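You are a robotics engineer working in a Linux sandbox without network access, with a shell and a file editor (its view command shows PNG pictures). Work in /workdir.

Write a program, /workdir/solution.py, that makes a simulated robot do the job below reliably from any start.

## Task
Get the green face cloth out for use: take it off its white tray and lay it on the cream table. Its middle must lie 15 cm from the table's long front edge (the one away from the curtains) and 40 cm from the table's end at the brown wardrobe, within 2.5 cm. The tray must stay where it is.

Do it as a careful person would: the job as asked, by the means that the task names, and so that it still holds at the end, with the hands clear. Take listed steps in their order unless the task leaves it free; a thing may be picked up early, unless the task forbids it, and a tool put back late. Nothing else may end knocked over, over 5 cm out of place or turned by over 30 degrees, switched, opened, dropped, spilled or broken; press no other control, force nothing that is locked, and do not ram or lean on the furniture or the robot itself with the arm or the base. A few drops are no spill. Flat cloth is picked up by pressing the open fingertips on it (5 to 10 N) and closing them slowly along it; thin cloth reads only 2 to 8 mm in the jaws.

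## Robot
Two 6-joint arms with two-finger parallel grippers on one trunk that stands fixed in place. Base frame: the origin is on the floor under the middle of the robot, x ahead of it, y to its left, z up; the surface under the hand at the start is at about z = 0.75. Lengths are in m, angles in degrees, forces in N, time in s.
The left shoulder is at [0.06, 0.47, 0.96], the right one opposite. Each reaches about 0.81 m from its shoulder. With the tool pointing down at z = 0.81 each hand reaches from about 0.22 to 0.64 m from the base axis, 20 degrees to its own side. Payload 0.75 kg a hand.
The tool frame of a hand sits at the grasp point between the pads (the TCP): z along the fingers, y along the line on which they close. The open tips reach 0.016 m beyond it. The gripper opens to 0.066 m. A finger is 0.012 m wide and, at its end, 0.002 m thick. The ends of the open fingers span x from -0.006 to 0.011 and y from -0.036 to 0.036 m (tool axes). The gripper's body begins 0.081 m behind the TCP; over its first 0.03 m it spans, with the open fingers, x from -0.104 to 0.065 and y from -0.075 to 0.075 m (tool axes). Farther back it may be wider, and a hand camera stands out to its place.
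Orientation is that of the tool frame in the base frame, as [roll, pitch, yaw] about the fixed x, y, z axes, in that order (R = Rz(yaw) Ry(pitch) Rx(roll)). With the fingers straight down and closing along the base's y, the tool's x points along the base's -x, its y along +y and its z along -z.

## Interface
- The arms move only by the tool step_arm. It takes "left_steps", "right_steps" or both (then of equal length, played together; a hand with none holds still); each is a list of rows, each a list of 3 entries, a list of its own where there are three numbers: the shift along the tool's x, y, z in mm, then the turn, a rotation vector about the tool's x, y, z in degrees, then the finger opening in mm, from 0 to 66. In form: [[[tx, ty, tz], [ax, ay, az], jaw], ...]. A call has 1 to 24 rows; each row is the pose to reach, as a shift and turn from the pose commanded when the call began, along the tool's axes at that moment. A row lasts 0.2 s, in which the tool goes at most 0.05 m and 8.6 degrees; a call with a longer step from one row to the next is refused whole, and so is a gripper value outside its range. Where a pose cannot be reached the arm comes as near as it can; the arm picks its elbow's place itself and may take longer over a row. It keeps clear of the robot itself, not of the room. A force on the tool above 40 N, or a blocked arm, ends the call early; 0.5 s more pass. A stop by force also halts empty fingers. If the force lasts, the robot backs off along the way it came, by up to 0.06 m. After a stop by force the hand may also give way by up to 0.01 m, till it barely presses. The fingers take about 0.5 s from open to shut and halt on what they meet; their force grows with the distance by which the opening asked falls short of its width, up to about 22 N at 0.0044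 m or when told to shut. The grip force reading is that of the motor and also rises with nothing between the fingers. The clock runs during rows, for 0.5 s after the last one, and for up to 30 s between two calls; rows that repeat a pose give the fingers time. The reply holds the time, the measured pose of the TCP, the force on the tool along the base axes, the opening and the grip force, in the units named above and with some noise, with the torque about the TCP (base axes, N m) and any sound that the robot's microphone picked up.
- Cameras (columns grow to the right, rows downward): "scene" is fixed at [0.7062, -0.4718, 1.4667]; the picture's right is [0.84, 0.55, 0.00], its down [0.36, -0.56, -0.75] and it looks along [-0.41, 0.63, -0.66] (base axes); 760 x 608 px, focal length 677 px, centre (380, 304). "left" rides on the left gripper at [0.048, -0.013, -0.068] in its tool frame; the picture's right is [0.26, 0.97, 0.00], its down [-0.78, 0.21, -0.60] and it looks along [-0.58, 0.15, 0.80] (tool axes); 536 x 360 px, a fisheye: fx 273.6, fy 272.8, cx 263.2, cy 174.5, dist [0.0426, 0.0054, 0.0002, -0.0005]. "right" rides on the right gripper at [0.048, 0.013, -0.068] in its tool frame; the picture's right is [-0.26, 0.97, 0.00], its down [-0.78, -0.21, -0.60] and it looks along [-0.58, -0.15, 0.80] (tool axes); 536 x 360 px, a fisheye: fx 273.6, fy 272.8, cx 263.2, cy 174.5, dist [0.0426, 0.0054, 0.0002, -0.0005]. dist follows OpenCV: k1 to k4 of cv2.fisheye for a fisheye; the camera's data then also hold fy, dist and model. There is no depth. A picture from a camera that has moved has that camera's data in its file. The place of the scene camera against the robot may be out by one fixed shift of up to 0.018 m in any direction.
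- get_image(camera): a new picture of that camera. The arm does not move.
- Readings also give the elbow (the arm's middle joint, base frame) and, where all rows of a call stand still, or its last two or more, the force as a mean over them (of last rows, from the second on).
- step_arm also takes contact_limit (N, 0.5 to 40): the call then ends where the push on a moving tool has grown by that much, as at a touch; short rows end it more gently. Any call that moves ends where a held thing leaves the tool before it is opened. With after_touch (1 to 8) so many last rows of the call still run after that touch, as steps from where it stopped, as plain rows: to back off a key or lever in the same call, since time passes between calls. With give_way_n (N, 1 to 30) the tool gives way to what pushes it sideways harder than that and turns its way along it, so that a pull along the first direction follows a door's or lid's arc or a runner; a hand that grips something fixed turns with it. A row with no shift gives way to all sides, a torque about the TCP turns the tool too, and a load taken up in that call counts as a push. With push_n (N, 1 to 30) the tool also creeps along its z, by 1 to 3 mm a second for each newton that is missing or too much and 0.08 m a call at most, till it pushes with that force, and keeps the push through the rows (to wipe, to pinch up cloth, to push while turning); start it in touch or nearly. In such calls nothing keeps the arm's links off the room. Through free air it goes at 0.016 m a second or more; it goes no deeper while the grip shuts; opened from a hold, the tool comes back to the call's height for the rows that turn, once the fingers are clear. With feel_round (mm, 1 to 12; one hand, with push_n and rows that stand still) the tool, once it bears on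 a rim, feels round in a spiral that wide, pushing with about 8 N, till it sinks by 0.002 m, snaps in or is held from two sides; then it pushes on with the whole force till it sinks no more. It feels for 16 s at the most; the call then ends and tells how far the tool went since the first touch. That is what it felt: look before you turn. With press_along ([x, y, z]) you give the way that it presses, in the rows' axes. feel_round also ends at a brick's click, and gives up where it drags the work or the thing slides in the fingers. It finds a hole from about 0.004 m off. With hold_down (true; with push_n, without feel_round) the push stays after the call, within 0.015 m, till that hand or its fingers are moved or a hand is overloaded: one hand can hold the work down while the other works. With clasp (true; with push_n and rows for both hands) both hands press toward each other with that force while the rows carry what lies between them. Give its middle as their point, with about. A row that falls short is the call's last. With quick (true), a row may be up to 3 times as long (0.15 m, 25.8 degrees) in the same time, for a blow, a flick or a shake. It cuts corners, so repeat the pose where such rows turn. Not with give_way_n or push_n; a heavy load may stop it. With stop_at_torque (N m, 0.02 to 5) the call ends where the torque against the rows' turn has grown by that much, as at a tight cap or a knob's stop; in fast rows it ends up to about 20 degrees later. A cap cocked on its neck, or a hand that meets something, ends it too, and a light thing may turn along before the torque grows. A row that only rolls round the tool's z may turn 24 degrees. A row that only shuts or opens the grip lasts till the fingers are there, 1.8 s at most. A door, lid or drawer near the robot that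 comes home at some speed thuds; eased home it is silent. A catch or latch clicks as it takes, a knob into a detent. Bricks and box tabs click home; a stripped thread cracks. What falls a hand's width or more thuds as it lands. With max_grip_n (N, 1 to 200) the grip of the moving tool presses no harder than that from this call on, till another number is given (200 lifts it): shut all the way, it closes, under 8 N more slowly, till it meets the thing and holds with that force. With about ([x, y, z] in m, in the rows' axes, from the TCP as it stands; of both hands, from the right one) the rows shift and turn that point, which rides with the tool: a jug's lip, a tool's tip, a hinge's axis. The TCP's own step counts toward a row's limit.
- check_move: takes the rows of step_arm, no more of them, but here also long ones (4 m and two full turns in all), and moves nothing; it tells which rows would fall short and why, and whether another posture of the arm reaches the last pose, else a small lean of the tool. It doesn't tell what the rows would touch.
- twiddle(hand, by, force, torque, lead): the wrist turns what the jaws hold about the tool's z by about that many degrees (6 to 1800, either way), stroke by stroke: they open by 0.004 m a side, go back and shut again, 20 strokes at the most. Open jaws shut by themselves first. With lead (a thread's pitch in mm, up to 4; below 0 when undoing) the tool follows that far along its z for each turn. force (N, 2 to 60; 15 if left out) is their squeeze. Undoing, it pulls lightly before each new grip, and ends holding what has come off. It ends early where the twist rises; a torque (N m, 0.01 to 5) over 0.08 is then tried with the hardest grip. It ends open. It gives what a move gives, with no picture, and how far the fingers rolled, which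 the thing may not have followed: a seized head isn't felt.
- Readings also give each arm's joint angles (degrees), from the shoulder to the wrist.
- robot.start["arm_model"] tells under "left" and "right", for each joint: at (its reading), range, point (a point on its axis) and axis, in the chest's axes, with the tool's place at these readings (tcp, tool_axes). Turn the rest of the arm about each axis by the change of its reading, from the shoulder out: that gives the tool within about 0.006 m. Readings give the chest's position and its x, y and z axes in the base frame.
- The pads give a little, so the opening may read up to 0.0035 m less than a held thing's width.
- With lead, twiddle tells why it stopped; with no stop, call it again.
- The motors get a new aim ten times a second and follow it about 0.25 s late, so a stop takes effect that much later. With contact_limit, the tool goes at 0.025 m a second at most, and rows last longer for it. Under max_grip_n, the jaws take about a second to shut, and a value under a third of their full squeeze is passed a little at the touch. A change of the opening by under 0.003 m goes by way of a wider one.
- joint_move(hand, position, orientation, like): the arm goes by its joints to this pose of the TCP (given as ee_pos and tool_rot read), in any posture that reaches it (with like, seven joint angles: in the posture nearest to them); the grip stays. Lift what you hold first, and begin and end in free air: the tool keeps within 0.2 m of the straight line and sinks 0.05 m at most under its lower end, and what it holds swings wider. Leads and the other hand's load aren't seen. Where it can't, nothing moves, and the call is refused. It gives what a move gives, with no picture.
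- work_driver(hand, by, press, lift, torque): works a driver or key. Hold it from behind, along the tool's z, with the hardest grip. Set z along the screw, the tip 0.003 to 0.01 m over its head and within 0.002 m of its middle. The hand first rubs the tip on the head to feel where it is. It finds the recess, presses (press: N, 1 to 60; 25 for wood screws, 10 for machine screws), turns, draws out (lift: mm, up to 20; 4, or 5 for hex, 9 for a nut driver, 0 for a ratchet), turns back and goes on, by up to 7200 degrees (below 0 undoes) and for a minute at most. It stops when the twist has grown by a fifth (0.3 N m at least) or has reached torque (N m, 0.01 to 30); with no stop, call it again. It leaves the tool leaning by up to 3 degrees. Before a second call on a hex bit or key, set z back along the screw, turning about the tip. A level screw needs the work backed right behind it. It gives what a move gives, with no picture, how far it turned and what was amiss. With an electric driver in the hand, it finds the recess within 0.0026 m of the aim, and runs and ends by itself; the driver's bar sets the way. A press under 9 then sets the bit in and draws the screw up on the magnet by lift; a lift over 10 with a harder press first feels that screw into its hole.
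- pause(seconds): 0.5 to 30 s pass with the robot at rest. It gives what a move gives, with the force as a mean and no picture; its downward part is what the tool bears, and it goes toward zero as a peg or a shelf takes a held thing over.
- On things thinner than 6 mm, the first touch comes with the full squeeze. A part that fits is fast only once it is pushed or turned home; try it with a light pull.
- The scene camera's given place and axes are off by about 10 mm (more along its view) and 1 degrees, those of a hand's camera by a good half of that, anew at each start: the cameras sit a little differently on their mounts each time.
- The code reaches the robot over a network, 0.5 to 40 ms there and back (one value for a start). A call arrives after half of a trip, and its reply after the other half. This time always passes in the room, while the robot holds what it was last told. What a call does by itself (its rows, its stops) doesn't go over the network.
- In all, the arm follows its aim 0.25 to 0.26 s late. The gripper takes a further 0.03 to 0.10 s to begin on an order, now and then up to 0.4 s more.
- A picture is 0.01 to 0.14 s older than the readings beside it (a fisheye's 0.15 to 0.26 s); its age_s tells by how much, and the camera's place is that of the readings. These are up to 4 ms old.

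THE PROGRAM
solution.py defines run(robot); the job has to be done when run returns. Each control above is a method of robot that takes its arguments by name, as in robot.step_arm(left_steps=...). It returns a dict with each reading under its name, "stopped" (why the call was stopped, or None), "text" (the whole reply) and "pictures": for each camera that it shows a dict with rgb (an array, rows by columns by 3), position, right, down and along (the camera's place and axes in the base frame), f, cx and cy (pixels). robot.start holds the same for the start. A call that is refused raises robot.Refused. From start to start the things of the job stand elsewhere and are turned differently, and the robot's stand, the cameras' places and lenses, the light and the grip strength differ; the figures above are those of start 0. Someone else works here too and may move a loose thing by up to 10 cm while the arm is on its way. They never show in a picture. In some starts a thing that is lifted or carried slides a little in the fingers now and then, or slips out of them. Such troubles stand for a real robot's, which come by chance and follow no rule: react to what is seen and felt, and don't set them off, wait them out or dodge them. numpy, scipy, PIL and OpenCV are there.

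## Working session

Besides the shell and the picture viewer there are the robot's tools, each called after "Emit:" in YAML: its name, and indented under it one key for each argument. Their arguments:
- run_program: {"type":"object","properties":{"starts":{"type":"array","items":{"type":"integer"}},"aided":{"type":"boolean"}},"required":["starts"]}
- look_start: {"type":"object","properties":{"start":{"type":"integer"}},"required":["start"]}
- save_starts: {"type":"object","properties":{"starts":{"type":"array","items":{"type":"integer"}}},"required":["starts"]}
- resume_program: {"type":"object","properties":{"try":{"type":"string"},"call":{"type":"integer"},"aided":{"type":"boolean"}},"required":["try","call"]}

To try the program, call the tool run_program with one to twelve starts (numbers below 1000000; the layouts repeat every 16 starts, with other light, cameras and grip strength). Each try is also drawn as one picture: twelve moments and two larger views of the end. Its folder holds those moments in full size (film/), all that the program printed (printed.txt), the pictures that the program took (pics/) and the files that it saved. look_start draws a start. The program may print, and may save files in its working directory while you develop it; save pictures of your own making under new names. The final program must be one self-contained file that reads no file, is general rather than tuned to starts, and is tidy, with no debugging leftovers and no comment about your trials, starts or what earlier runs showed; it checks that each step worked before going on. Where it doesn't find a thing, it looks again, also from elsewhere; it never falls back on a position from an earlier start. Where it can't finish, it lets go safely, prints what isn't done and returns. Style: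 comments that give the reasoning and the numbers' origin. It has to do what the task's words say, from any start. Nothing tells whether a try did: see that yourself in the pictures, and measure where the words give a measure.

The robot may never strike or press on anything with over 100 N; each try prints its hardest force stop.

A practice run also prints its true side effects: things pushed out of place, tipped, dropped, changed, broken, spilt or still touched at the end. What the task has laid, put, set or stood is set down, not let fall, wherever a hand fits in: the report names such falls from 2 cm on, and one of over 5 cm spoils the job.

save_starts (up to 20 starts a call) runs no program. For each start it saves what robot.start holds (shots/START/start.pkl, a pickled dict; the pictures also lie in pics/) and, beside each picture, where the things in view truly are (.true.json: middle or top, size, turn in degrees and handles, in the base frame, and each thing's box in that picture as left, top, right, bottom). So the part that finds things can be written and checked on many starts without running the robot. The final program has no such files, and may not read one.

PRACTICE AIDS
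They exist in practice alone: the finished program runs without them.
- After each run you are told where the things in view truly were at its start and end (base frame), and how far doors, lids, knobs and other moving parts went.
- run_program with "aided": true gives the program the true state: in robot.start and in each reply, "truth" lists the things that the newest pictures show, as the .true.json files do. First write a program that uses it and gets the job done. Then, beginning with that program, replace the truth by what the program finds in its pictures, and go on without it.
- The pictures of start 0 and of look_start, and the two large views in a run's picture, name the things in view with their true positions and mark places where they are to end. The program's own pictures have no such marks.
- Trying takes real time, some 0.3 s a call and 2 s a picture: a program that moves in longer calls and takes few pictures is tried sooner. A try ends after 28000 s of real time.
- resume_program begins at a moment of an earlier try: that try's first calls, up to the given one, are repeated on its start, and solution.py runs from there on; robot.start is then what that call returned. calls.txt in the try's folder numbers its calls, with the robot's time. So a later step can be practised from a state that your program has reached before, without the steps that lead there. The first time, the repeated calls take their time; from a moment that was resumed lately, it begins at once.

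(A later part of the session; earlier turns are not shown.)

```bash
            back = min(0.5 * (position[2] - self.table.z), self.table.measure(position)[0] - 0.05)
            arm.move(self.pose_over(Pinch(arm, position, heading, 33), 0.035, back), step=0.015)
        if arm.jaw < OPEN:
            arm.work_jaws([25, 40, PINCH_OPEN])
            self.rise(arm)
            arm.work_jaws([OPEN])

    def move_holding(self, arm, *poses, step):
        arm.move(*poses, step=step)
        if not arm.holds():
            raise Stopped("the jaws are empty")

    # ---- moving the cloth

    def within_reach(self, pinch, height, ahead, lean):
        """The pose that far ahead of the pinch's point, or the farthest short of it that fits."""
        for short in np.arange(0, 0.25, 0.005):
            pose = self.pose_over(pinch, height, short - ahead, lean)
            if self.fits(pinch.arm, pose, 0.005):
                return pose
        raise GiveUp("the arm cannot carry the cloth to its place")

    def lay(self, pinch, cloth, length):
        """Lift the cloth by its end until it hangs free, and lay it out at the goal."""
        arm, tail = pinch.arm, length - INSET
        # The cloth's middle as seen from the pinch, ahead and to the left.
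        aside = (cloth.middle - pinch.point) @ toward(pinch.heading + 90)
        ahead = length / 2 - INSET
        # Laid at 24 degrees to the front edge, the cloth points away from the arm's
        # shoulder, which saves reach, and keeps 4 cm from that edge.
        heading = self.table.yaw + (-66 if arm.hand == "left" else 66)
        end = Pinch(arm, self.goal - ahead * toward(heading) - aside * toward(heading + 90),
                    heading, 33)
        hanging = tail + 0.015  # the far end then clears the tray's rim
        self.move_holding(arm, self.pose_over(pinch, 0.11), step=0.015)
        self.move_holding(arm, self.within_reach(pinch, hanging, 0.0, 45), step=0.02)
        # With the fingers nearly level the arm reaches far enough out to set the far end
        # down first. The hand then sinks backward, a little farther than the cloth is
        # long, which draws it straight.
        self.move_holding(arm, self.within_reach(end, hanging - 0.02, 0.72 * tail, 68), step=0.03)
        self.move_holding(arm, self.within_reach(end, 0.78 * tail, 0.72 * tail, 68),
                          self.within_reach(end, 0.56 * tail, 0.56 * tail, 60),
                          self.within_reach(end, 0.37 * tail, 0.30 * tail, 45), step=0.015)
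        self.move_holding(arm, self.within_reach(end, 0.03, 0.0, 33), step=0.015)

    def drag(self, pinch, cloth):
        """Slide the cloth to the goal by its middle, with the tips just off the table."""
        arm = pinch.arm
        end = pinch._replace(point=pinch.point + self.goal - cloth.middle)
        height = arm.pose()[0][2] - self.table.z
        # The press leaves the soft arm's aim some 3 cm too low; the first move takes that up.
        self.move_holding(arm, self.pose_over(pinch, height + 0.03), step=0.01)
        self.move_holding(arm, self.pose_over(pinch, height + 0.015), step=0.01)
        self.move_holding(arm, self.within_reach(end, height + 0.015, 0.0, end.lean), step=0.006)
        self.move_holding(arm, self.within_reach(end, height + 0.006, 0.0, end.lean), step=0.006)

    def do(self):
        self.use(self.arms["left"])
        seen = [cloth for cloth in map(self.cloth_in, self.survey.views) if cloth]
        cloth = self.find_cloth(max(seen, key=lambda c: c.area).middle if seen else None)
        length, area = cloth.length, cloth.area
        laid, lays = False, 0
        for _ in range(12):
            self.miss = np.linalg.norm(cloth.middle - self.goal)
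            from_front, from_end = self.table.measure(cloth.middle)
            print(f"The cloth's middle is {100 * from_front:.1f} cm from the front edge and "
                  f"{100 * from_end:.1f} cm from the end; it covers {1e4 * cloth.area:.0f} cm2.")
            spread = cloth.area > 0.75 * area or lays >= 4
            if laid and spread and self.miss < GOOD_ENOUGH:
                return
            nudge = spread and self.miss < 0.08
            guess = cloth.middle
            try:
                pinch, cloth = self.take_hold(cloth, cloth.length / 2 if nudge else INSET, PRESS)
                guess = cloth.middle
                if pinch:
                    self.miss, laid = None, False
                    if nudge:
                        self.drag(pinch, cloth)
                    else:
                        lays += 1
                        self.lay(pinch, cloth, length)
                    laid, guess = True, self.goal
            except Stopped as reason:
                print(f"The move ended early: {reason}")
                guess = self.active.pose()[0] * [1, 1, 0] + self.table.z * UP
            self.let_go(self.active)
            cloth = self.find_cloth(guess)
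        self.miss = np.linalg.norm(cloth.middle - self.goal)
        if self.miss > TOLERANCE:
            raise GiveUp("the cloth could not be brought to its place")


def run(robot):
    job = Job(robot)
    try:
        job.do()
        print(f"Done: the cloth lies {100 * job.miss:.1f} cm from its place, the hands are clear.")
    except (GiveUp, Stopped, robot.Refused) as reason:
        print(f"Not done: {reason}.")
        try:
            job.let_go(job.active)
            job.rise(job.active)
        except (Stopped, robot.Refused) as reason:
            print(f"The hand could not be drawn clear: {reason}.")
EOF
cat > t_off.py <<'EOF'
import pickle,time,types,sys
exec(open('main.py').read())
np.set_printoptions(precision=1,suppress=True,linewidth=200)
for st in (1,2,3,5,7,9):
    S=pickle.load(open(f'../runs/005_start{st}/shots.pkl','rb')); y=0.30 if st in(5,9) else 0.25
    robot=types.SimpleNamespace(start=pickle.load(open(f'../shots/{st}/start.pkl','rb')))
    job=Job(robot); arm=job.arms['left']
    def hv(s):
        a=job.arms[s['cam']]; a.reading=s['read']; return HandView(s['pic'],a,job.bare_spot)
    L=[s for s in S if s['cam']=='left' and s['tag']=='cal']
    job.survey.views.append(hv(L[6])); t=time.time()
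    print(st,'first',job.survey.solve(),1000*(job.table.corner[:2]-[0.19,y]),round(job.survey.find_wardrobe(),3),end=' ')
    for k in(5,4,3,1,2): job.survey.views.append(hv(L[k]))
    print('all',job.survey.solve(),1000*(job.table.corner[:2]-[0.19,y]),round(job.table.yaw,2),round(job.survey.find_wardrobe(),3),round(time.time()-t,1),'s',[''.join('-x'[e is not None] for e in v.edges) for v in job.survey.views])
    for s in S:
        if s['cam']=='left' and (s['tag'] in('near','end') or s is L[7]):
            v=hv(s)
            if s['tag']!='near': job.survey.views.append(v); job.survey.solve()
            else: v.position,v.axes=job.survey.camera(v,job.survey.fitted,np.zeros(6))
            c=job.cloth_in(v); tr=np.array([t for t in s['truth'] if t['name']=='face cloth'][0]['centre'])
            if s['tag']=='near' and not c.whole: print('     still',job.still_there(last,v)); continue
            last=c
            print('    ',s['tag'],'err',1000*(c.middle-tr)[:2],'rel',1000*(np.array(job.table.measure(c.middle))-[tr[0]-0.19,y-tr[1]]),'len %.3f area %.0f'%(c.length,1e4*c.area),c.whole,end=' ')
            if s['tag']!='end':
                job.active=arm; job.surveyed={'left'}; p=job.plan_pinch(c,INSET); print(p.arm.hand,1000*(p.point[:2]-[0,y-0.25]),round(p.heading),p.lean,end='')
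            print()
EOF
python3 t_off.py
```

```text
1 first 1 [ 3.8 -7.9] 0.34 all 6 [-2.3 -1.8] -0.35 0.32 0.8 s ['-x', '--', 'x-', 'xx', 'xx', 'xx', 'xx', 'xx']
     cal err [ 5.2 -0.3] rel [ 8.3 -3.8] len 0.288 area 336 True left [578.9 137.9] 0 33
     near err [9.5 3.3] rel [12.5 -7.3] len 0.303 area 366 True left [578.4 142.1] 0 33
     still True
     end err [-1.   0.1] rel [ 3.6 -2.5] len 0.267 area 268 False 
     end err [-5.8 -2.7] rel [-1.2  0.7] len 0.268 area 306 True 
2 first 1 [ 6.5 -7.9] 0.336 all 6 [ 5.6 -3.6] 0.5 0.33 0.7 s ['-x', '--', 'x-', 'xx', 'xx', 'xx', 'xx', 'xx']
     cal err [14.5  2.9] rel [ 8.  -2.9] len 0.286 area 329 True left [590.4 140.7] 1 33
     near err [23.   2.2] rel [16.6 -2.1] len 0.304 area 364 True left [591.3 140.4] 1 33
     still True
     end err [ 6.2 -2.5] rel [-1.4  0.2] len 0.266 area 298 False 
     end err [ 5.9 -2.2] rel [-1.5 -0.2] len 0.267 area 299 True 
3 first 1 [29.6 10.6] 0.417 all 6 [-1.  -3.7] 0.56 0.328 0.7 s ['-x', '--', 'x-', 'xx', 'xx', 'xx', 'xx', 'xx']
     cal err [9.  1.9] rel [ 9.2 -1.6] len 0.291 area 336 True left [584.1 140. ] 1 33
     still True
     still True
     end err [-0.6 -2.6] rel [-1.9 -0.1] len 0.266 area 301 True 
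     end err [ 0.8 -3.3] rel [-0.8  0.6] len 0.266 area 301 True 
5 first 1 [-1.6 -1.1] 0.335 all 6 [ 1.9 -0.8] -0.7 0.31 0.6 s ['-x', '--', 'xx', 'xx', 'xx', 'xx', 'xx', 'x-']
     cal err [ 6.6 -1.1] rel [ 5.7 -6.9] len 0.285 area 336 True left [583.9 138.1] -1 33
     near err [9.9 1.5] rel [ 8.9 -9.6] len 0.302 area 355 True left [581.7 141.9] -1 33
     still True
     end err [-2.9 -2.6] rel [ 0.2 -0.6] len 0.270 area 310 False 
     end err [-2.  -5.8] rel [0.8 2.2] len 0.270 area 313 True 
7 first 1 [-4.1 -9. ] 0.32 all 6 [1.4 0.9] 0.07 0.32 0.6 s ['-x', '--', 'x-', 'xx', 'xx', 'xx', 'xx', 'xx']
     cal err [9.7 3.6] rel [ 7.8 -3.7] len 0.282 area 322 True left [588.  142.1] 0 33
     near err [17.5  2.8] rel [15.6 -2.9] len 0.303 area 360 True left [587.4 141.2] 0 33
     still True
     end err [ 1.2 -3.4] rel [0.8 3.8] len 0.271 area 311 False 
     end err [ 1.3 -2.7] rel [1.2 3.1] len 0.271 area 306 True 
9 first 1 [8. 2.] 0.328 all 6 [ 1.1 -2.1] 0.05 0.3 0.6 s ['-x', '--', 'x-', 'xx', 'xx', 'xx', 'xx', 'xx']
     cal err [9.2 3. ] rel [ 8. -5.] len 0.285 area 343 True left [584.7 141.4] 0 33
     near err [14.2  3.6] rel [13.1 -5.6] len 0.303 area 363 True left [584.7 142.2] 0 33
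     still True
     end err [ 0.7 -2. ] rel [-0.5 -0.1] len 0.267 area 310 True 
     end err [ 1.2 -3.2] rel [0.1 1.2] len 0.267 area 310 True 
```

```bash
cd /workdir; ls; ls dev runs; wc -l dev/main.py; sed -n 1,330p dev/main.py
```

```text
dev
pics
runs
shots
solution.py
start0
dev:
base.py
bev.py
cam.py
col.py
e1.py
e2.py
e3.py
e4.py
edges.pkl
edges.py
main.py
mont.py
motion.py
ov.py
t_ba.py
t_ba2.py
t_ba3.py
t_edges.py
t_off.py

runs:
002_start9
003_start0
004_start0
005_start1
005_start2
005_start3
005_start5
005_start7
005_start9
006_start9
821 dev/main.py
"""Take the green face cloth off its tray and lay it at its place on the table.

1. A hand camera surveys the table's corner from several sides. That gives the two edges
   from which the place is measured, and the errors of the arm's own readings.
2. The hand pinches the cloth's near end through all its layers, lifts it clear of the
   tray and lays it out, far end first, so that it lies flat and stays folded.
3. The camera measures where the cloth lies. A small miss is put right by a short drag;
   a cloth that has slipped out is looked for and laid again.

Lengths are in m and angles in degrees, in the base frame; jaw openings are in mm.
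A pose is a pair: the TCP's position and the tool's rotation matrix.
"""
from collections import namedtuple
from itertools import product

import cv2
import numpy as np
from scipy.optimize import least_squares
from scipy.spatial.transform import Rotation

# The task's measures.
FROM_FRONT, FROM_END, TOLERANCE = 0.15, 0.40, 0.025
# A miss of half the tolerance is corrected; the other half is left for errors of measuring.
GOOD_ENOUGH = TOLERANCE / 2

TABLE_Z = 0.75      # the surface under the hands, as the robot's description gives it
EDGE_BAND = 0.005   # the brown band along the front edge, outside the cream top
CLOTH_Z = 0.009     # height of the folded cloth's outline: three layers of about 3 mm
UP = np.array([0.0, 0.0, 1.0])

OPEN = 66           # the gripper's full opening
PINCH_OPEN = 56     # gathers a ridge, yet keeps both tips inside the rims of the 13 cm tray
PRESS = 6           # N, within the 5 to 10 N that the task names for picking up cloth
INSET = 0.035       # pinch this far from the end: clear of the tray's rim, with cloth to spare
# Corners of the gripper's body in tool axes, from the robot's description.
BODY = np.array(list(product((-0.104, 0.065), (-0.075, 0.075), (-0.111, -0.081))))

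# Poses as (x, y, z, heading, lean). Parked hands are high and out of each other's way.
PARK = {"left": (0.24, 0.20, 1.08, -60, 0), "right": (0.26, -0.42, 1.10, 70, 0)}
# First looks for the corner: drawn back from the furniture, the camera nearly straight down.
FIRST_LOOKS = [(0.27, 0.15, 1.02, 0, -22), (0.26, 0.18, 1.08, -45, -18),
               (0.28, 0.05, 1.04, 45, -10), (0.24, 0.24, 1.08, 0, -20)]
# Survey poses as (from the front edge, from the end, height, heading, lean). Low views fix
# where the edges are; high ones and different headings tell the joints' errors apart.
SURVEY = {"left": [(0.11, 0.20, 0.27, 60, -5), (0.11, 0.19, 0.13, 70, -5),
                   (0.09, 0.12, 0.13, 0, -25), (0.08, 0.09, 0.11, -45, -25),
                   (0.11, 0.15, 0.29, -50, -10), (0.09, 0.13, 0.29, -80, -10)],
          "right": [(0.14, 0.52, 0.33, 110, -10), (0.11, 0.42, 0.31, 100, -5),
                    (0.12, 0.42, 0.16, 100, -5), (0.14, 0.47, 0.31, 60, -10)]}


class Stopped(Exception):
    """The robot ended a move early: by force, blocked, or because the cloth left the jaws."""


class GiveUp(Exception):
    """The job cannot be finished."""


# ------------------------------------------------------------------------------ geometry

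def unit(vector):
    return np.asarray(vector, float) / np.linalg.norm(vector)


def turned(rotation_vector):
    return Rotation.from_rotvec(rotation_vector).as_matrix()


def toward(heading):
    return np.array([np.cos(np.radians(heading)), np.sin(np.radians(heading)), 0.0])


def heading_of(vector):
    return np.degrees(np.arctan2(vector[1], vector[0]))


def tool(heading, lean):
    """Fingers down, tips swung ahead along the heading by lean, closing level across it."""
    swing = Rotation.from_euler("yz", [-lean, heading], degrees=True).as_matrix()
    return swing @ np.diag([-1.0, 1.0, -1.0])


def between(start, end, step, turn=6.0):
    """Evenly spaced poses after start, up to end; a row may be 0.05 m and 8.6 degrees."""
    shift = end[0] - start[0]
    swing = Rotation.from_matrix(start[1].T @ end[1]).as_rotvec()
    count = int(np.ceil(max(np.linalg.norm(shift) / step,
                            np.degrees(np.linalg.norm(swing)) / turn, 1)))
    return [(start[0] + shift * k / count, start[1] @ turned(swing * k / count))
            for k in range(1, count + 1)]


class Table:
    """The table's frame: from its corner at the wardrobe, inward and along the front edge."""

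    def __init__(self, x, y, yaw, z):
        self.yaw, self.z = np.degrees(yaw), z
        self.inward, self.along = toward(self.yaw), toward(self.yaw - 90)
        self.corner = np.array([x, y, z]) - EDGE_BAND * self.inward

    def point(self, from_front, from_end, height=0.0):
        return self.corner + from_front * self.inward + from_end * self.along + height * UP

    def measure(self, points):
        return (points - self.corner) @ self.inward, (points - self.corner) @ self.along


# ------------------------------------------------------------------------------ the arms

class Arm:
    """One arm. Its poses are true ones: the readings, less the joint errors surveyed."""

    def __init__(self, robot, hand):
        self.robot, self.hand, self.reading = robot, hand, robot.start
        self.model = robot.start["arm_model"][hand]
        joints = np.array(self.model["point"])
        shoulder, elbow, wrist = joints[1], joints[3], joints[5]
        self.shoulder = shoulder + robot.start["chest position"]
        # 2 cm short of the straight arm, where the joints still move the hand freely.
        self.span = np.linalg.norm(elbow - shoulder) + np.linalg.norm(wrist - elbow) - 0.02
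        self.hand_length = np.linalg.norm(self.model["tcp"] - wrist)
        self.joint_errors = np.zeros(6)
        self.jaw = OPEN

    def read(self, name):
        return np.array(self.reading[f"{self.hand}_{name}"])

    def jacobian(self):
        """The tool's turn (rows 0 to 2) and shift (3 to 5) per radian of each joint."""
        model, turn, shift, axes, points = self.model, np.eye(3), np.zeros(3), [], []
        for at, point, axis, angle in zip(model["at"], model["point"], model["axis"],
                                          self.read("joint angles")):
            if any(axis):  # the model lists seven joints, of which this arm lacks one
                axes.append(turn @ unit(axis))
                points.append(turn @ point + shift)
                step = turned(axes[-1] * np.radians(angle - at))
                turn, shift = step @ turn, step @ (shift - points[-1]) + points[-1]
        tcp = turn @ model["tcp"] + shift
        return np.hstack([axes, np.cross(axes, tcp - np.array(points))]).T

    def read_pose(self):
        angles = self.read("tool_rot")
        return self.read("ee_pos"), Rotation.from_euler("xyz", angles, degrees=True).as_matrix()

    def pose(self):
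        error = self.jacobian() @ self.joint_errors
        position, rotation = self.read_pose()
        return position + error[3:], turned(error[:3]) @ rotation

    def wrist(self, pose):
        return pose[0] - self.hand_length * pose[1][:, 2]

    def reaches(self, pose):
        # Nearer than 0.2 m to the shoulder the arm would fold on itself.
        return 0.2 < np.linalg.norm(self.wrist(pose) - self.shoulder) < self.span

    def holds(self):
        # Even thin cloth reads 2 mm in the shut jaws; empty ones read next to nothing.
        return self.jaw == 0 and self.read("finger_gap") > 0.0015

    def play(self, rows, **options):
        self.reading = self.robot.step_arm(**{f"{self.hand}_steps": rows}, **options)
        self.jaw = rows[-1][2]
        if self.reading["stopped"]:
            raise Stopped(self.reading["stopped"])

    def move(self, *poses, step=0.035, jaw=None):
        """Go in straight lines through the poses.

        The way is reckoned from where the tool is, so each move takes up what the soft
        joints left undone of the one before.
        """
        jaw = self.jaw if jaw is None else jaw
        error = self.jacobian() @ self.joint_errors
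        way = [self.read_pose()]
        for position, rotation in poses:
            way += between(way[-1], (position - error[3:], turned(-error[:3]) @ rotation), step)
        for first in range(0, len(way) - 1, 24):  # a call takes 24 rows
            origin, axes = way[first]
            self.play([[(1000 * axes.T @ (position - origin)).tolist(),
                        Rotation.from_matrix(axes.T @ rotation).as_rotvec(degrees=True).tolist(),
                        jaw] for position, rotation in way[first + 1:first + 25]])

    def work_jaws(self, openings, press=None):
        """Stand still through these openings; with press, push straight down meanwhile."""
        options = {}
        if press:  # along the leaning fingers the push would shove the tray sideways
            options = {"push_n": press, "press_along": (-self.pose()[1].T @ UP).tolist()}
        self.play([[[0, 0, 0], [0, 0, 0], float(jaw)] for jaw in openings], **options)


# ------------------------------------------------------------------------------ pictures

def disc(radius):
    return cv2.getStructuringElement(cv2.MORPH_ELLIPSE, (2 * radius + 1,) * 2)


def grown(mask, radius):
    return cv2.dilate(mask.astype(np.uint8), disc(radius)) > 0


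def cleaned(mask, radius):
    return cv2.morphologyEx(mask.astype(np.uint8), cv2.MORPH_OPEN, disc(radius))


class View:
    """A picture with its camera; position and axes are refined by the survey."""

    def __init__(self, picture):
        self.rgb = np.asarray(picture["rgb"], np.float32)
        axes = np.array([picture["right"], picture["down"], picture["along"]]).T
        self.given = np.array(picture["position"]), Rotation.from_matrix(axes).as_matrix()
        self.position, self.axes = self.given
        self.focal = np.array([picture["f"], picture.get("fy", picture["f"])])
        self.centre = np.array([picture["cx"], picture["cy"]])
        # The lens as a table: angle off the axis against distance from the picture's centre.
        self.angles = np.linspace(0, 1.5, 600)
        if picture.get("model") == "fisheye":
            self.radii = self.angles * np.polyval([*picture["dist"][::-1], 1], self.angles ** 2)
        else:
            self.radii = np.tan(self.angles)
        # Logarithms turn exposure and colour cast into offsets; the 8 quiets dark pixels.
        self.log = np.log(cv2.GaussianBlur(self.rgb, (0, 0), 1.0) + 8)

    def rays(self, pixels):
        """Unit rays through the pixels, in the camera's axes."""
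        plane = (pixels - self.centre) / self.focal
        radius = np.linalg.norm(plane, axis=1) + 1e-9
        angle = np.interp(radius, self.radii, self.angles)
        return np.column_stack([plane * (np.sin(angle) / radius)[:, None], np.cos(angle)])

    def on_level(self, pixels, z):
        """Where the rays meet the level z; those that hardly descend end far away."""
        rays = self.rays(pixels) @ self.axes.T
        return self.position + rays * ((z - self.position[2]) / np.minimum(rays[:, 2:], -0.01))

    def sample(self, mask, points, outside=False):
        """The mask's values at the points' places in the picture."""
        local = (points - self.position) @ self.axes
        off_axis = np.linalg.norm(local[:, :2], axis=1) + 1e-9
        radius = np.interp(np.arctan2(off_axis, local[:, 2]), self.angles, self.radii)
        pixels = local[:, :2] * (radius / off_axis)[:, None] * self.focal + self.centre
        column, row = np.rint(pixels).astype(int).T
        inside = (column >= 0) & (column < mask.shape[1]) & (row >= 0) & (row < mask.shape[0])
        return np.where(inside, mask[row * inside, column * inside], outside)

    def green(self):
        """The largest patch of the cloth's strong green, or None.

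        The cloth has over three times as much green as red, the cream top about as much;
        the line is drawn between them, above the pale mirror images in table and kettle.
        """
        red, green, blue = np.moveaxis(self.log, 2, 0)
        mask = cleaned((green - red > 0.6) & (green - blue > 0.1), 2)
        count, labels, stats, _ = cv2.connectedComponentsWithStats(mask)
        if count < 2 or stats[1:, cv2.CC_STAT_AREA].max() < 150:
            return None
        return labels == 1 + stats[1:, cv2.CC_STAT_AREA].argmax()


class HandView(View):
    """A hand camera's picture, with the arm's state and the table's edges in it."""

    def __init__(self, picture, arm, bare_spot):
        super().__init__(picture)
        self.hand, self.jacobian = arm.hand, arm.jacobian()
        self.lever = self.position - arm.read("ee_pos")
        self.edges = None  # found later, when the fingers' place in the pictures is known
        # Colours are taken against the table top's own: the brighter, not strongly
        # coloured pixels round a spot that is known to be table.
        pixels = np.argwhere(np.ones(self.log.shape[:2], bool)[::4, ::4])[:, ::-1] * 4
        colours = self.log[pixels[:, 1], pixels[:, 0]]
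        plain = abs(colours[:, 0] - colours[:, 1]) < 0.33
        near = np.linalg.norm(self.on_level(pixels, TABLE_Z) - bare_spot, axis=1) < 0.25
        colours = colours[plain & near] if (plain & near).sum() > 200 else colours[plain]
        colours = colours[colours[:, 1] > np.percentile(colours[:, 1], 85) - 0.4]
        red, green, blue = np.moveaxis(self.log - np.median(colours, axis=0), 2, 0)
        self.lightness = (red + green + blue) / 3
        self.redness, self.blueness = red - green, blue - (red + green) / 2

    def table_top(self, fingers):
        """The cream top: its hue holds within a tenth, also in shadow, and it has no steps."""
        slope = np.hypot(*np.gradient(self.lightness))
        mask = cleaned((abs(self.redness) < 0.08) & (abs(self.blueness) < 0.12)
                       & (self.lightness > -1.1) & (slope < 0.07) & ~fingers, 3)
        _, labels, stats, _ = cv2.connectedComponentsWithStats(mask)
        areas = stats[1:, cv2.CC_STAT_AREA]
        return np.isin(labels, 1 + np.flatnonzero(areas > 0.15 * areas.max(initial=0)))

    def outline(self, top, fingers):
        """Points and outward normals of the top's border, set on the steepest fall of light."""
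        contours, _ = cv2.findContours(top.astype(np.uint8), cv2.RETR_EXTERNAL,
                                       cv2.CHAIN_APPROX_NONE)
        points = np.vstack([contour[:, 0] for contour in contours])
        hidden = fingers | (self.redness < -0.4)  # by the fingers or the cloth
        hidden[[0, -1]] = hidden[:, [0, -1]] = True
        points = points[~grown(hidden, 4)[points[:, 1], points[:, 0]]]
        if not len(points):
            return points, points
        down, right = np.gradient(cv2.GaussianBlur(top.astype(np.float32), (0, 0), 3))
        normals = -np.stack([right, down], axis=2)[points[:, 1], points[:, 0]]
        normals /= np.linalg.norm(normals, axis=1)[:, None] + 1e-9
        offsets = np.arange(-2, 6.01, 0.25)
        across = (points[:, None] + offsets[:, None] * normals[:, None]).astype(np.float32)
        # Green and blue fall at every true edge, also toward the brown wardrobe.
        light = cv2.GaussianBlur(self.rgb[..., 1] + self.rgb[..., 2], (0, 0), 0.7)
        profile = cv2.remap(light, across[..., 0], across[..., 1], cv2.INTER_LINEAR)
        fall = profile[:, :-4] - profile[:, 4:]  # over one pixel
        best = fall.argmax(axis=1)
        sharp = ((fall.max(axis=1) > 0.06 * profile[:, 0])  # a shadow's border is softer
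                 & (best > 0) & (best < fall.shape[1] - 1))
        return (points + offsets[best + 2, None] * normals)[sharp], normals[sharp]

    def find_edges(self, fingers):
        """The front edge faces the robot (-x), the end at the wardrobe lies to its left (+y)."""
        top = self.table_top(fingers)
        self.edges = [None, None]
        if top.any():
            points, normals = self.outline(top, fingers)
            inside = self.rays(np.argwhere(top)[::40, ::-1])
            self.edges = [self.straight_edge(points, normals, inside, toward(outward))
                          for outward in (180, 90)]

    def straight_edge(self, points, normals, inside, outward):
        """Two rays on the longest straight border that faces outward, or None.

        The rays of a straight edge lie in one plane through the camera, whatever the lens.
        """
        fewest, pixel, askew = 40, 1 / self.focal[0], np.sin(np.radians(25))
```

```bash
cd /workdir; sed -n 330,900p dev/main.py
```

```text
        fewest, pixel, askew = 40, 1 / self.focal[0], np.sin(np.radians(25))
        ground = self.on_level(points, TABLE_Z)
        ahead = self.on_level(points + normals, TABLE_Z) - ground
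        aside = self.on_level(points + normals[:, ::-1] * [-1, 1], TABLE_Z) - ground
        rays = self.rays(points)[(ahead @ outward > 0)
                                 & (abs(aside @ outward) < askew * np.linalg.norm(aside, axis=1))
                                 & (np.linalg.norm(ground - self.position, axis=1) < 1.0)]
        if len(rays) < fewest:
            return None
        planes = np.cross(*rays[np.random.default_rng(0).integers(len(rays), size=(2, 600))])
        planes /= np.linalg.norm(planes, axis=1)[:, None] + 1e-12
        runs = np.cross(planes @ self.axes.T, UP)
        sides = planes @ inside.T
        # An edge of the table has all of the top on one side; one of the tray has not.
        bounds = np.minimum((sides > 0.02).mean(axis=1), (sides < -0.02).mean(axis=1)) < 0.03
        aligned = abs(runs @ outward) < askew * np.linalg.norm(runs, axis=1)
        members = (abs(planes @ rays.T) < pixel) & (bounds & aligned)[:, None]
        members = members[members.sum(axis=1).argmax()]
        for _ in range(3):
            if members.sum() < fewest:
                return None
            middle, run, plane = np.linalg.svd(rays[members], full_matrices=False)[2]
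            members = abs(rays @ plane) < pixel
        middle *= np.sign(middle @ rays[members][0])
        spread = np.std(rays[members] @ run)
        return np.array([unit(middle - spread * run), unit(middle + spread * run)])


class Cloth:
    """The cloth's outline on the table's level, as a grid of points that it covers."""

    GRID = 0.003

    def __init__(self, view, mask, z, fingers=None):
        border = view.on_level(np.argwhere(mask)[::5, ::-1], z)
        middle = np.median(border, axis=0)
        steps = np.arange(-0.3, 0.3, self.GRID)  # wider than the cloth even when unfolded
        grid = middle + np.array(list(product(steps, steps, [0.0])))
        self.points = grid[view.sample(mask, grid)]
        self.area = len(self.points) * self.GRID ** 2
        self.middle = self.points.mean(axis=0)
        self.axis = np.linalg.svd(self.points - self.middle, full_matrices=False)[2][0]
        self.length = np.ptp(self.points @ self.axis)
        hidden = np.zeros_like(mask) if fingers is None else fingers.copy()
        hidden[[0, -1]] = hidden[:, [0, -1]] = True
        rim = grown(mask, 2) & ~mask
        self.whole = (rim & hidden).sum() < 0.04 * rim.sum() and not mask[0].any()

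    def section(self, axis, inset):
        """The middle of the cross section that lies inset from the end where axis begins."""
        run = self.points @ axis
        return self.points[abs(run - np.percentile(run, 1) - inset) < 0.012].mean(axis=0)


# ------------------------------------------------------------------------------ the survey

class Survey:
    """Fits the table's place and the arms' errors to the edges in all hand pictures.

    Unknown are the corner, yaw and height of the cream top; for each hand the six joint
    errors and the camera's turn and shift on its mount; and a little play in each view.
    """

    # Expected sizes, after the robot's description: joints that turn the tool by 2 to 6
    # degrees yet shift the TCP by only some millimetres; mounts off by 0.6 degrees and
    # 6 mm in all. The play stands for what changes with load and direction of travel.
    HAND_SPREAD = np.r_[np.radians([3.0] * 6), np.radians([0.6] * 3), [0.004] * 3]
    VIEW_SPREAD = np.r_[np.radians([0.15] * 3), [0.001] * 3]
    TCP_SPREAD, HEIGHT_SPREAD, PIXEL_SPREAD = 0.004, 0.003, 0.3

    def __init__(self, arms):
        self.arms, self.views = arms, []
        self.table, self.wardrobe = None, None
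        self.fitted = np.r_[0.2, 0.3, 0.0, TABLE_Z, np.zeros(24)]  # only where the search begins

    def fingers(self, hand, margin):
        """The open fingers: what is dark in all of a hand's pictures and joins their foot."""
        lightest = np.max([view.lightness for view in self.views if view.hand == hand], axis=0)
        _, labels = cv2.connectedComponents(cleaned(lightest < -0.7, 1))
        return grown(np.isin(labels, labels[-40:]) & (labels > 0), margin)

    def errors(self, values, hand):
        return values[4:16] if hand == "left" else values[16:28]

    def camera(self, view, values, play):
        errors = self.errors(values, view.hand)
        position, axes = view.given
        twist = view.jacobian @ errors[:6]
        return (position + twist[3:] + np.cross(twist[:3], view.lever) + axes @ errors[9:]
                + play[3:], turned(twist[:3] + axes @ errors[6:9] + play[:3]) @ axes)

    def view_misfit(self, view, values, play):
        position, axes = self.camera(view, values, play)
        corner, yaw = values[[0, 1, 3]], np.degrees(values[2])
        misfit = [play / self.VIEW_SPREAD]
        for rays, run in zip(view.edges, (toward(yaw + 90), toward(yaw))):
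            if rays is not None:
                plane = unit(np.cross(corner - position, run))
                misfit.append(rays @ axes.T @ plane * view.focal[0] / self.PIXEL_SPREAD)
        return np.concatenate(misfit)

    def misfit(self, values, views):
        parts = [self.view_misfit(view, values, play)
                 for view, play in zip(views, values[28:].reshape(-1, 6))]
        parts.append([(values[3] - TABLE_Z) / self.HEIGHT_SPREAD])
        for hand in self.arms:
            errors = self.errors(values, hand)
            parts.append(errors / self.HAND_SPREAD)
            shifts = [view.jacobian[3:] @ errors[:6] for view in views if view.hand == hand]
            parts.append(np.mean(shifts or [np.zeros(3)], axis=0) / self.TCP_SPREAD)
        return np.concatenate(parts)

    def solve(self):
        """Fit anew; returns how many views show the edge that was seen less often."""
        for view in self.views:
            if view.edges is None:
                view.find_edges(self.fingers(view.hand, 6))
        while True:
            views = [view for view in self.views if any(e is not None for e in view.edges)]
            support = min(sum(view.edges[k] is not None for view in views) for k in (0, 1))
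            if not support:
                return 0
            values = least_squares(self.misfit, np.r_[self.fitted, np.zeros(6 * len(views))],
                                   args=(views,), x_scale=0.01, method="lm", ftol=1e-4).x
            plays = dict(zip(views, values[28:].reshape(-1, 6)))
            worst, view = max(((np.linalg.norm(self.view_misfit(view, values, plays[view])), view)
                               for view in views), key=lambda pair: pair[0])
            if worst < 4:
                break
            view.edges = [None, None]  # four times the expected misfit: that was no edge
        self.fitted, self.table = values[:28], Table(*values[:4])
        for view in self.views:
            view.position, view.axes = self.camera(view, values, plays.get(view, np.zeros(6)))
        for hand, arm in self.arms.items():
            arm.joint_errors = self.errors(values, hand)[:6]
        return support

    def find_wardrobe(self):
        """How far behind the table's front edge the wardrobe begins, or None.

        Its brown, cast on the floor from cameras in front of it, begins at its foot.
        """
        feet = []
        for view in self.views:
            brown = cleaned((view.redness > 0.3) & (view.blueness < -0.4), 2)
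            from_front, from_end = self.table.measure(
                view.on_level(np.argwhere(brown)[:, ::-1], 0.0))
            from_front = from_front[(from_end < 0) & (from_end > -0.9)]  # one wardrobe's width
            if len(from_front) > 500:
                feet.append(np.percentile(from_front, 0.5))
        self.wardrobe = np.median(sorted(feet)[:3]) if feet else None
        return self.wardrobe

    def room_at_wardrobe(self, points):
        from_front, from_end = self.table.measure(points)
        return np.hypot(np.maximum(self.wardrobe - from_front, 0), np.maximum(from_end, 0)).min()


# ------------------------------------------------------------------------------ the job

Pinch = namedtuple("Pinch", "arm point heading lean")


class Job:
    def __init__(self, robot):
        self.robot = robot
        self.arms = {hand: Arm(robot, hand) for hand in ("left", "right")}
        self.survey = Survey(self.arms)
        self.bare_spot = np.mean([arm.read("ee_pos") for arm in self.arms.values()], axis=0)
        self.bare_spot[2] = TABLE_Z
        self.survey.views += [HandView(robot.start["pictures"][hand], arm, self.bare_spot)
                              for hand, arm in self.arms.items()]
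        self.active, self.surveyed = self.arms["right"], set()
        self.miss = None

    @property
    def table(self):
        return self.survey.table

    @property
    def goal(self):
        return self.table.point(FROM_FRONT, FROM_END, CLOTH_Z)

    # ---- getting about

    def fits(self, arm, pose, spare=0.02):
        """Whether the arm reaches the pose with that much to spare from the wardrobe.

        Seen from above, the links lie on the line from shoulder to wrist; they are about
        8 cm wide.
        """
        links = np.linspace(arm.shoulder, arm.wrist(pose), 40)
        return (arm.reaches(pose)
                and self.survey.room_at_wardrobe(links) > 0.04 + spare
                and self.survey.room_at_wardrobe(pose[0] + BODY @ pose[1].T) > spare)

    def rise(self, arm, height=0.12):
        """Draw the hand up and a little back, where there is always reach and room."""
        position, rotation = arm.pose()
        climb = TABLE_Z + height - position[2]
        if climb > 0.01:
            back = unit((arm.shoulder - position) * [1, 1, 0])
            arm.move((position + climb * UP + 0.25 * climb * back, rotation), step=0.02)

    def travel(self, arm, pose):
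        """Go to a pose in free air, by way of the open table if the wardrobe is in between."""
        way = between(arm.pose(), pose, 0.03)[:-1]
        if self.survey.wardrobe is None or all(self.fits(arm, via, 0.005) for via in way):
            arm.move(pose)
        else:
            arm.move((self.table.point(0.13, 0.17, 0.25), tool(-20, 10)), pose)

    def use(self, arm):
        """Make this the working arm: park the other, and survey with it if it is new."""
        if arm is not self.active:
            *position, heading, lean = PARK[self.active.hand]
            self.rise(self.active, 0.25)
            self.travel(self.active, (np.array(position), tool(heading, lean)))
            self.active = arm
        if arm.hand not in self.surveyed:
            self.surveyed.add(arm.hand)
            self.survey_with(arm)

    # ---- looking

    def picture(self, arm):
        arm.work_jaws([arm.jaw])  # a picture is up to 0.26 s old: let the arm come to rest
        picture = self.robot.get_image(camera=arm.hand)["pictures"][arm.hand]
        return HandView(picture, arm, self.bare_spot)

    def look_from(self, arm, position, heading, lean):
        self.travel(arm, (np.array(position), tool(heading, lean)))
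        self.survey.views.append(self.picture(arm))
        return self.survey.views[-1]

    def survey_with(self, arm):
        if self.table is None:
            for *position, heading, lean in FIRST_LOOKS:
                self.look_from(arm, position, heading, lean)
                if self.survey.solve() and self.survey.find_wardrobe() is not None:
                    break
            else:
                raise GiveUp("the table's corner at the wardrobe was not found")
        for raised in (0.0, 0.03):  # a second round, from higher up, if the first shows too little
            for from_front, from_end, height, heading, lean in SURVEY[arm.hand]:
                position = self.table.point(from_front, from_end, height + raised)
                if self.fits(arm, (position, tool(heading + self.table.yaw, lean))):
                    self.look_from(arm, position, heading + self.table.yaw, lean)
            if self.survey.solve() >= 4:
                self.survey.find_wardrobe()
                return
        raise GiveUp("the table's edges could not be measured")

    def cloth_in(self, view):
        mask = view.green()
        if mask is None:
            return None
        fingers = self.survey.fingers(view.hand, 3) if isinstance(view, HandView) else None
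        z = self.table.z + CLOTH_Z
        if np.linalg.norm(np.median(view.on_level(np.argwhere(mask)[:, ::-1], z), axis=0)) > 1.5:
            return None  # far beyond the arms: not on this table
        return Cloth(view, mask, z, fingers)

    def look_at(self, spot, aside=0):
        """Look down on the spot from where a whole cloth shows between the fingers.

        The camera looks 36 degrees ahead of the fingers; the spot is put near that line.
        """
        arms = sorted(self.arms.values(), key=lambda arm: arm is not self.active)
        for arm, back, turn in product(arms, (0.25, 0.32), (0, -15, 15, -30, 30, -45, 45)):
            heading = heading_of(spot - arm.shoulder) + aside + turn
            position = spot - back * toward(heading) + 0.26 * UP
            lean = np.degrees(np.arctan2(back - 0.25, 0.45))
            if self.fits(arm, (position, tool(heading, lean)), 0.03):
                self.use(arm)
                self.rise(arm)
                view = self.look_from(arm, position, heading, lean)
                self.survey.solve()
                return self.cloth_in(view)
        return None

    def places_to_look(self, guess):
        """Where the cloth is thought to be, where the scene camera has it, then all over."""
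        if guess is not None:
            yield guess
        seen = self.cloth_in(View(self.robot.get_image(camera="scene")["pictures"]["scene"]))
        if seen:
            yield seen.middle
        for from_end, from_front in product((0.15, 0.40, 0.65), (0.45, 0.2)):
            yield self.table.point(from_front, from_end)

    def find_cloth(self, guess):
        for spot in self.places_to_look(guess):
            cloth = self.look_at(spot)
            for aside in (0, -25, 25):  # partly hidden: look at it squarely, then from the sides
                if cloth and not cloth.whole:
                    cloth = self.look_at(cloth.middle, aside) or cloth
            if cloth:
                return cloth
        raise GiveUp("the cloth was not found")

    # ---- pinching

    def pose_over(self, pinch, height, back=0.0, lean=None):
        position = pinch.point - back * toward(pinch.heading)
        position[2] = self.table.z + height
        return position, tool(pinch.heading, pinch.lean if lean is None else lean)

    def watching_pose(self, pinch, cloth):
        """On the way in, where the camera still has the cloth's near end in its picture."""
        nearest = ((pinch.point - cloth.points) @ toward(pinch.heading)).max()
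        return self.pose_over(pinch, 0.14, nearest + 0.05, 25)

    def plan_pinch(self, cloth, inset):
        """The feasible pinch, inset from an end, that is nearest to the ideal one.

        Ideally the jaws close across the cloth's middle line and the fingers lean by 33
        degrees toward its far end, which draws the wrist back within reach and away from
        the wardrobe. Beyond 47 degrees the gripper's body would come down to the table.
        """
        options = []
        for arm, sign, lean, turn, aside, spare in product(
                self.arms.values(), (1, -1), (33, 20, 40, 47), (0, -12, 12, -25, 25, -45, 45),
                (0.0, -0.015, 0.015, -0.03, 0.03), (0.02, 0.008)):
            axis = sign * cloth.axis
            # The right arm would cross the left one's field and needs a survey of its own.
            cost = (abs(lean - 33) / 10 + abs(turn) / 12 + abs(aside) / 0.012 + 3 * (spare < 0.02)
                    + 2 * (arm is not self.active) + 2 * (arm.hand not in self.surveyed)
                    + 3 * (1 - axis @ unit(cloth.middle - arm.shoulder)))
            options.append((cost, arm, axis, lean, turn, aside, spare))
        for _, arm, axis, lean, turn, aside, spare in sorted(options, key=lambda o: o[0]):
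            point = cloth.section(axis, inset) + aside * np.cross(UP, axis)
            if self.table.measure(point)[1] < 0.2:
                # By the wardrobe the cloth's side rides up on the tray's rim. A fingertip
                # there would push the tray, so keep a little toward the open table.
                point = point + 0.007 * self.table.along
            pinch = Pinch(arm, point, heading_of(axis) + turn, lean)
            if (toward(pinch.heading) @ unit(point - arm.shoulder) > -0.2  # the wrist's range
                    and self.fits(arm, self.pose_over(pinch, 0.025), spare)
                    and self.fits(arm, self.watching_pose(pinch, cloth), spare)):
                return pinch
        raise GiveUp("the cloth lies where no hand can pinch it")

    def still_there(self, cloth, view):
        """Whether green shows where the cloth was measured, as far as the view has it."""
        mask = view.green()
        if mask is None:
            return False
        visible = ~view.sample(self.survey.fingers(view.hand, 6), cloth.points, outside=True)
        return visible.any() and view.sample(mask, cloth.points[visible]).mean() > 0.8

    def close_view(self, arm):
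        view = self.picture(arm)
        view.position, view.axes = self.survey.camera(view, self.survey.fitted, np.zeros(6))
        return view

    def take_hold(self, cloth, inset, press):
        """Pinch the cloth; returns the pinch and the cloth as last seen, or None for the pinch."""
        pinch = self.plan_pinch(cloth, inset)
        arm = pinch.arm
        self.use(arm)
        self.rise(arm)
        self.travel(arm, self.watching_pose(pinch, cloth))
        # Someone may have moved the cloth meanwhile: aim by the newest picture.
        seen = self.cloth_in(self.close_view(arm))
        if seen is None or np.linalg.norm(seen.middle - cloth.middle) > 0.03:
            return None, seen or cloth
        if seen.whole:
            cloth, pinch = seen, self.plan_pinch(seen, inset)
            if pinch.arm is not arm:
                return None, cloth
        arm.move(self.pose_over(pinch, 0.085, 0.015))
        if not self.still_there(cloth, self.close_view(arm)):
            return None, cloth
        # The tips reach 16 mm beyond the TCP: stop just over the cloth and feel the rest.
        arm.move(self.pose_over(pinch, 0.055, 0.004), step=0.01, jaw=PINCH_OPEN)
        arm.work_jaws([PINCH_OPEN] * 14, press)
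        pinch = pinch._replace(point=arm.pose()[0])
        arm.work_jaws([*np.linspace(PINCH_OPEN - 5, 0, 11), 0, 0], press)
        return (pinch if arm.holds() else None), cloth

    def let_go(self, arm):
        """Lower what the hand holds to the table, open slowly and draw the hand away."""
        if arm.holds() and arm.pose()[0][2] > self.table.z + 0.045:
            position, rotation = arm.pose()
            heading = heading_of(np.cross(rotation[:, 1], UP))
            # Drawing back on the way down lays the cloth out rather than in a heap.
            back = min(0.5 * (position[2] - self.table.z), self.table.measure(position)[0] - 0.05)
            arm.move(self.pose_over(Pinch(arm, position, heading, 33), 0.035, back), step=0.015)
        if arm.jaw < OPEN:
            arm.work_jaws([25, 40, PINCH_OPEN])
            self.rise(arm)
            arm.work_jaws([OPEN])

    def move_holding(self, arm, *poses, step):
        arm.move(*poses, step=step)
        if not arm.holds():
            raise Stopped("the jaws are empty")

    # ---- moving the cloth

    def within_reach(self, pinch, height, ahead, lean):
        """The pose that far ahead of the pinch's point, or the farthest short of it that fits."""
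        for short in np.arange(0, 0.25, 0.005):
            pose = self.pose_over(pinch, height, short - ahead, lean)
            if self.fits(pinch.arm, pose, 0.005):
                return pose
        raise GiveUp("the arm cannot carry the cloth to its place")

    def lay(self, pinch, cloth, length):
        """Lift the cloth by its end until it hangs free, and lay it out at the goal."""
        arm, tail = pinch.arm, length - INSET
        # The cloth's middle as seen from the pinch, ahead and to the left.
        aside = (cloth.middle - pinch.point) @ toward(pinch.heading + 90)
        ahead = length / 2 - INSET
        # Laid at 24 degrees to the front edge, the cloth points away from the arm's
        # shoulder, which saves reach, and keeps 4 cm from that edge.
        heading = self.table.yaw + (-66 if arm.hand == "left" else 66)
        end = Pinch(arm, self.goal - ahead * toward(heading) - aside * toward(heading + 90),
                    heading, 33)
        hanging = tail + 0.015  # the far end then clears the tray's rim
        self.move_holding(arm, self.pose_over(pinch, 0.11), step=0.015)
        self.move_holding(arm, self.within_reach(pinch, hanging, 0.0, 45), step=0.02)
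        # With the fingers nearly level the arm reaches far enough out to set the far end
        # down first. The hand then sinks backward, a little farther than the cloth is
        # long, which draws it straight.
        self.move_holding(arm, self.within_reach(end, hanging - 0.02, 0.72 * tail, 68), step=0.03)
        self.move_holding(arm, self.within_reach(end, 0.78 * tail, 0.72 * tail, 68),
                          self.within_reach(end, 0.56 * tail, 0.56 * tail, 60),
                          self.within_reach(end, 0.37 * tail, 0.30 * tail, 45), step=0.015)
        self.move_holding(arm, self.within_reach(end, 0.03, 0.0, 33), step=0.015)

    def drag(self, pinch, cloth):
        """Slide the cloth to the goal by its middle, with the tips just off the table."""
        arm = pinch.arm
        end = pinch._replace(point=pinch.point + self.goal - cloth.middle)
        height = arm.pose()[0][2] - self.table.z
        # The press leaves the soft arm's aim some 3 cm too low; the first move takes that up.
        self.move_holding(arm, self.pose_over(pinch, height + 0.03), step=0.01)
        self.move_holding(arm, self.pose_over(pinch, height + 0.015), step=0.01)
        self.move_holding(arm, self.within_reach(end, height + 0.015, 0.0, end.lean), step=0.006)
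        self.move_holding(arm, self.within_reach(end, height + 0.006, 0.0, end.lean), step=0.006)

    def do(self):
        self.use(self.arms["left"])
        seen = [cloth for cloth in map(self.cloth_in, self.survey.views) if cloth]
        cloth = self.find_cloth(max(seen, key=lambda c: c.area).middle if seen else None)
        length, area = cloth.length, cloth.area
        laid, lays = False, 0
        for _ in range(12):
            self.miss = np.linalg.norm(cloth.middle - self.goal)
            from_front, from_end = self.table.measure(cloth.middle)
            print(f"The cloth's middle is {100 * from_front:.1f} cm from the front edge and "
                  f"{100 * from_end:.1f} cm from the end; it covers {1e4 * cloth.area:.0f} cm2.")
            spread = cloth.area > 0.75 * area or lays >= 4
            if laid and spread and self.miss < GOOD_ENOUGH:
                return
            nudge = spread and self.miss < 0.08
            guess = cloth.middle
            try:
                pinch, cloth = self.take_hold(cloth, cloth.length / 2 if nudge else INSET, PRESS)
                guess = cloth.middle
                if pinch:
                    self.miss, laid = None, False
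                    if nudge:
                        self.drag(pinch, cloth)
                    else:
                        lays += 1
                        self.lay(pinch, cloth, length)
                    laid, guess = True, self.goal
            except Stopped as reason:
                print(f"The move ended early: {reason}")
                guess = self.active.pose()[0] * [1, 1, 0] + self.table.z * UP
            self.let_go(self.active)
            cloth = self.find_cloth(guess)
        self.miss = np.linalg.norm(cloth.middle - self.goal)
        if self.miss > TOLERANCE:
            raise GiveUp("the cloth could not be brought to its place")


def run(robot):
    job = Job(robot)
    try:
        job.do()
        print(f"Done: the cloth lies {100 * job.miss:.1f} cm from its place, the hands are clear.")
    except (GiveUp, Stopped, robot.Refused) as reason:
        print(f"Not done: {reason}.")
        try:
            job.let_go(job.active)
            job.rise(job.active)
        except (Stopped, robot.Refused) as reason:
            print(f"The hand could not be drawn clear: {reason}.")
```

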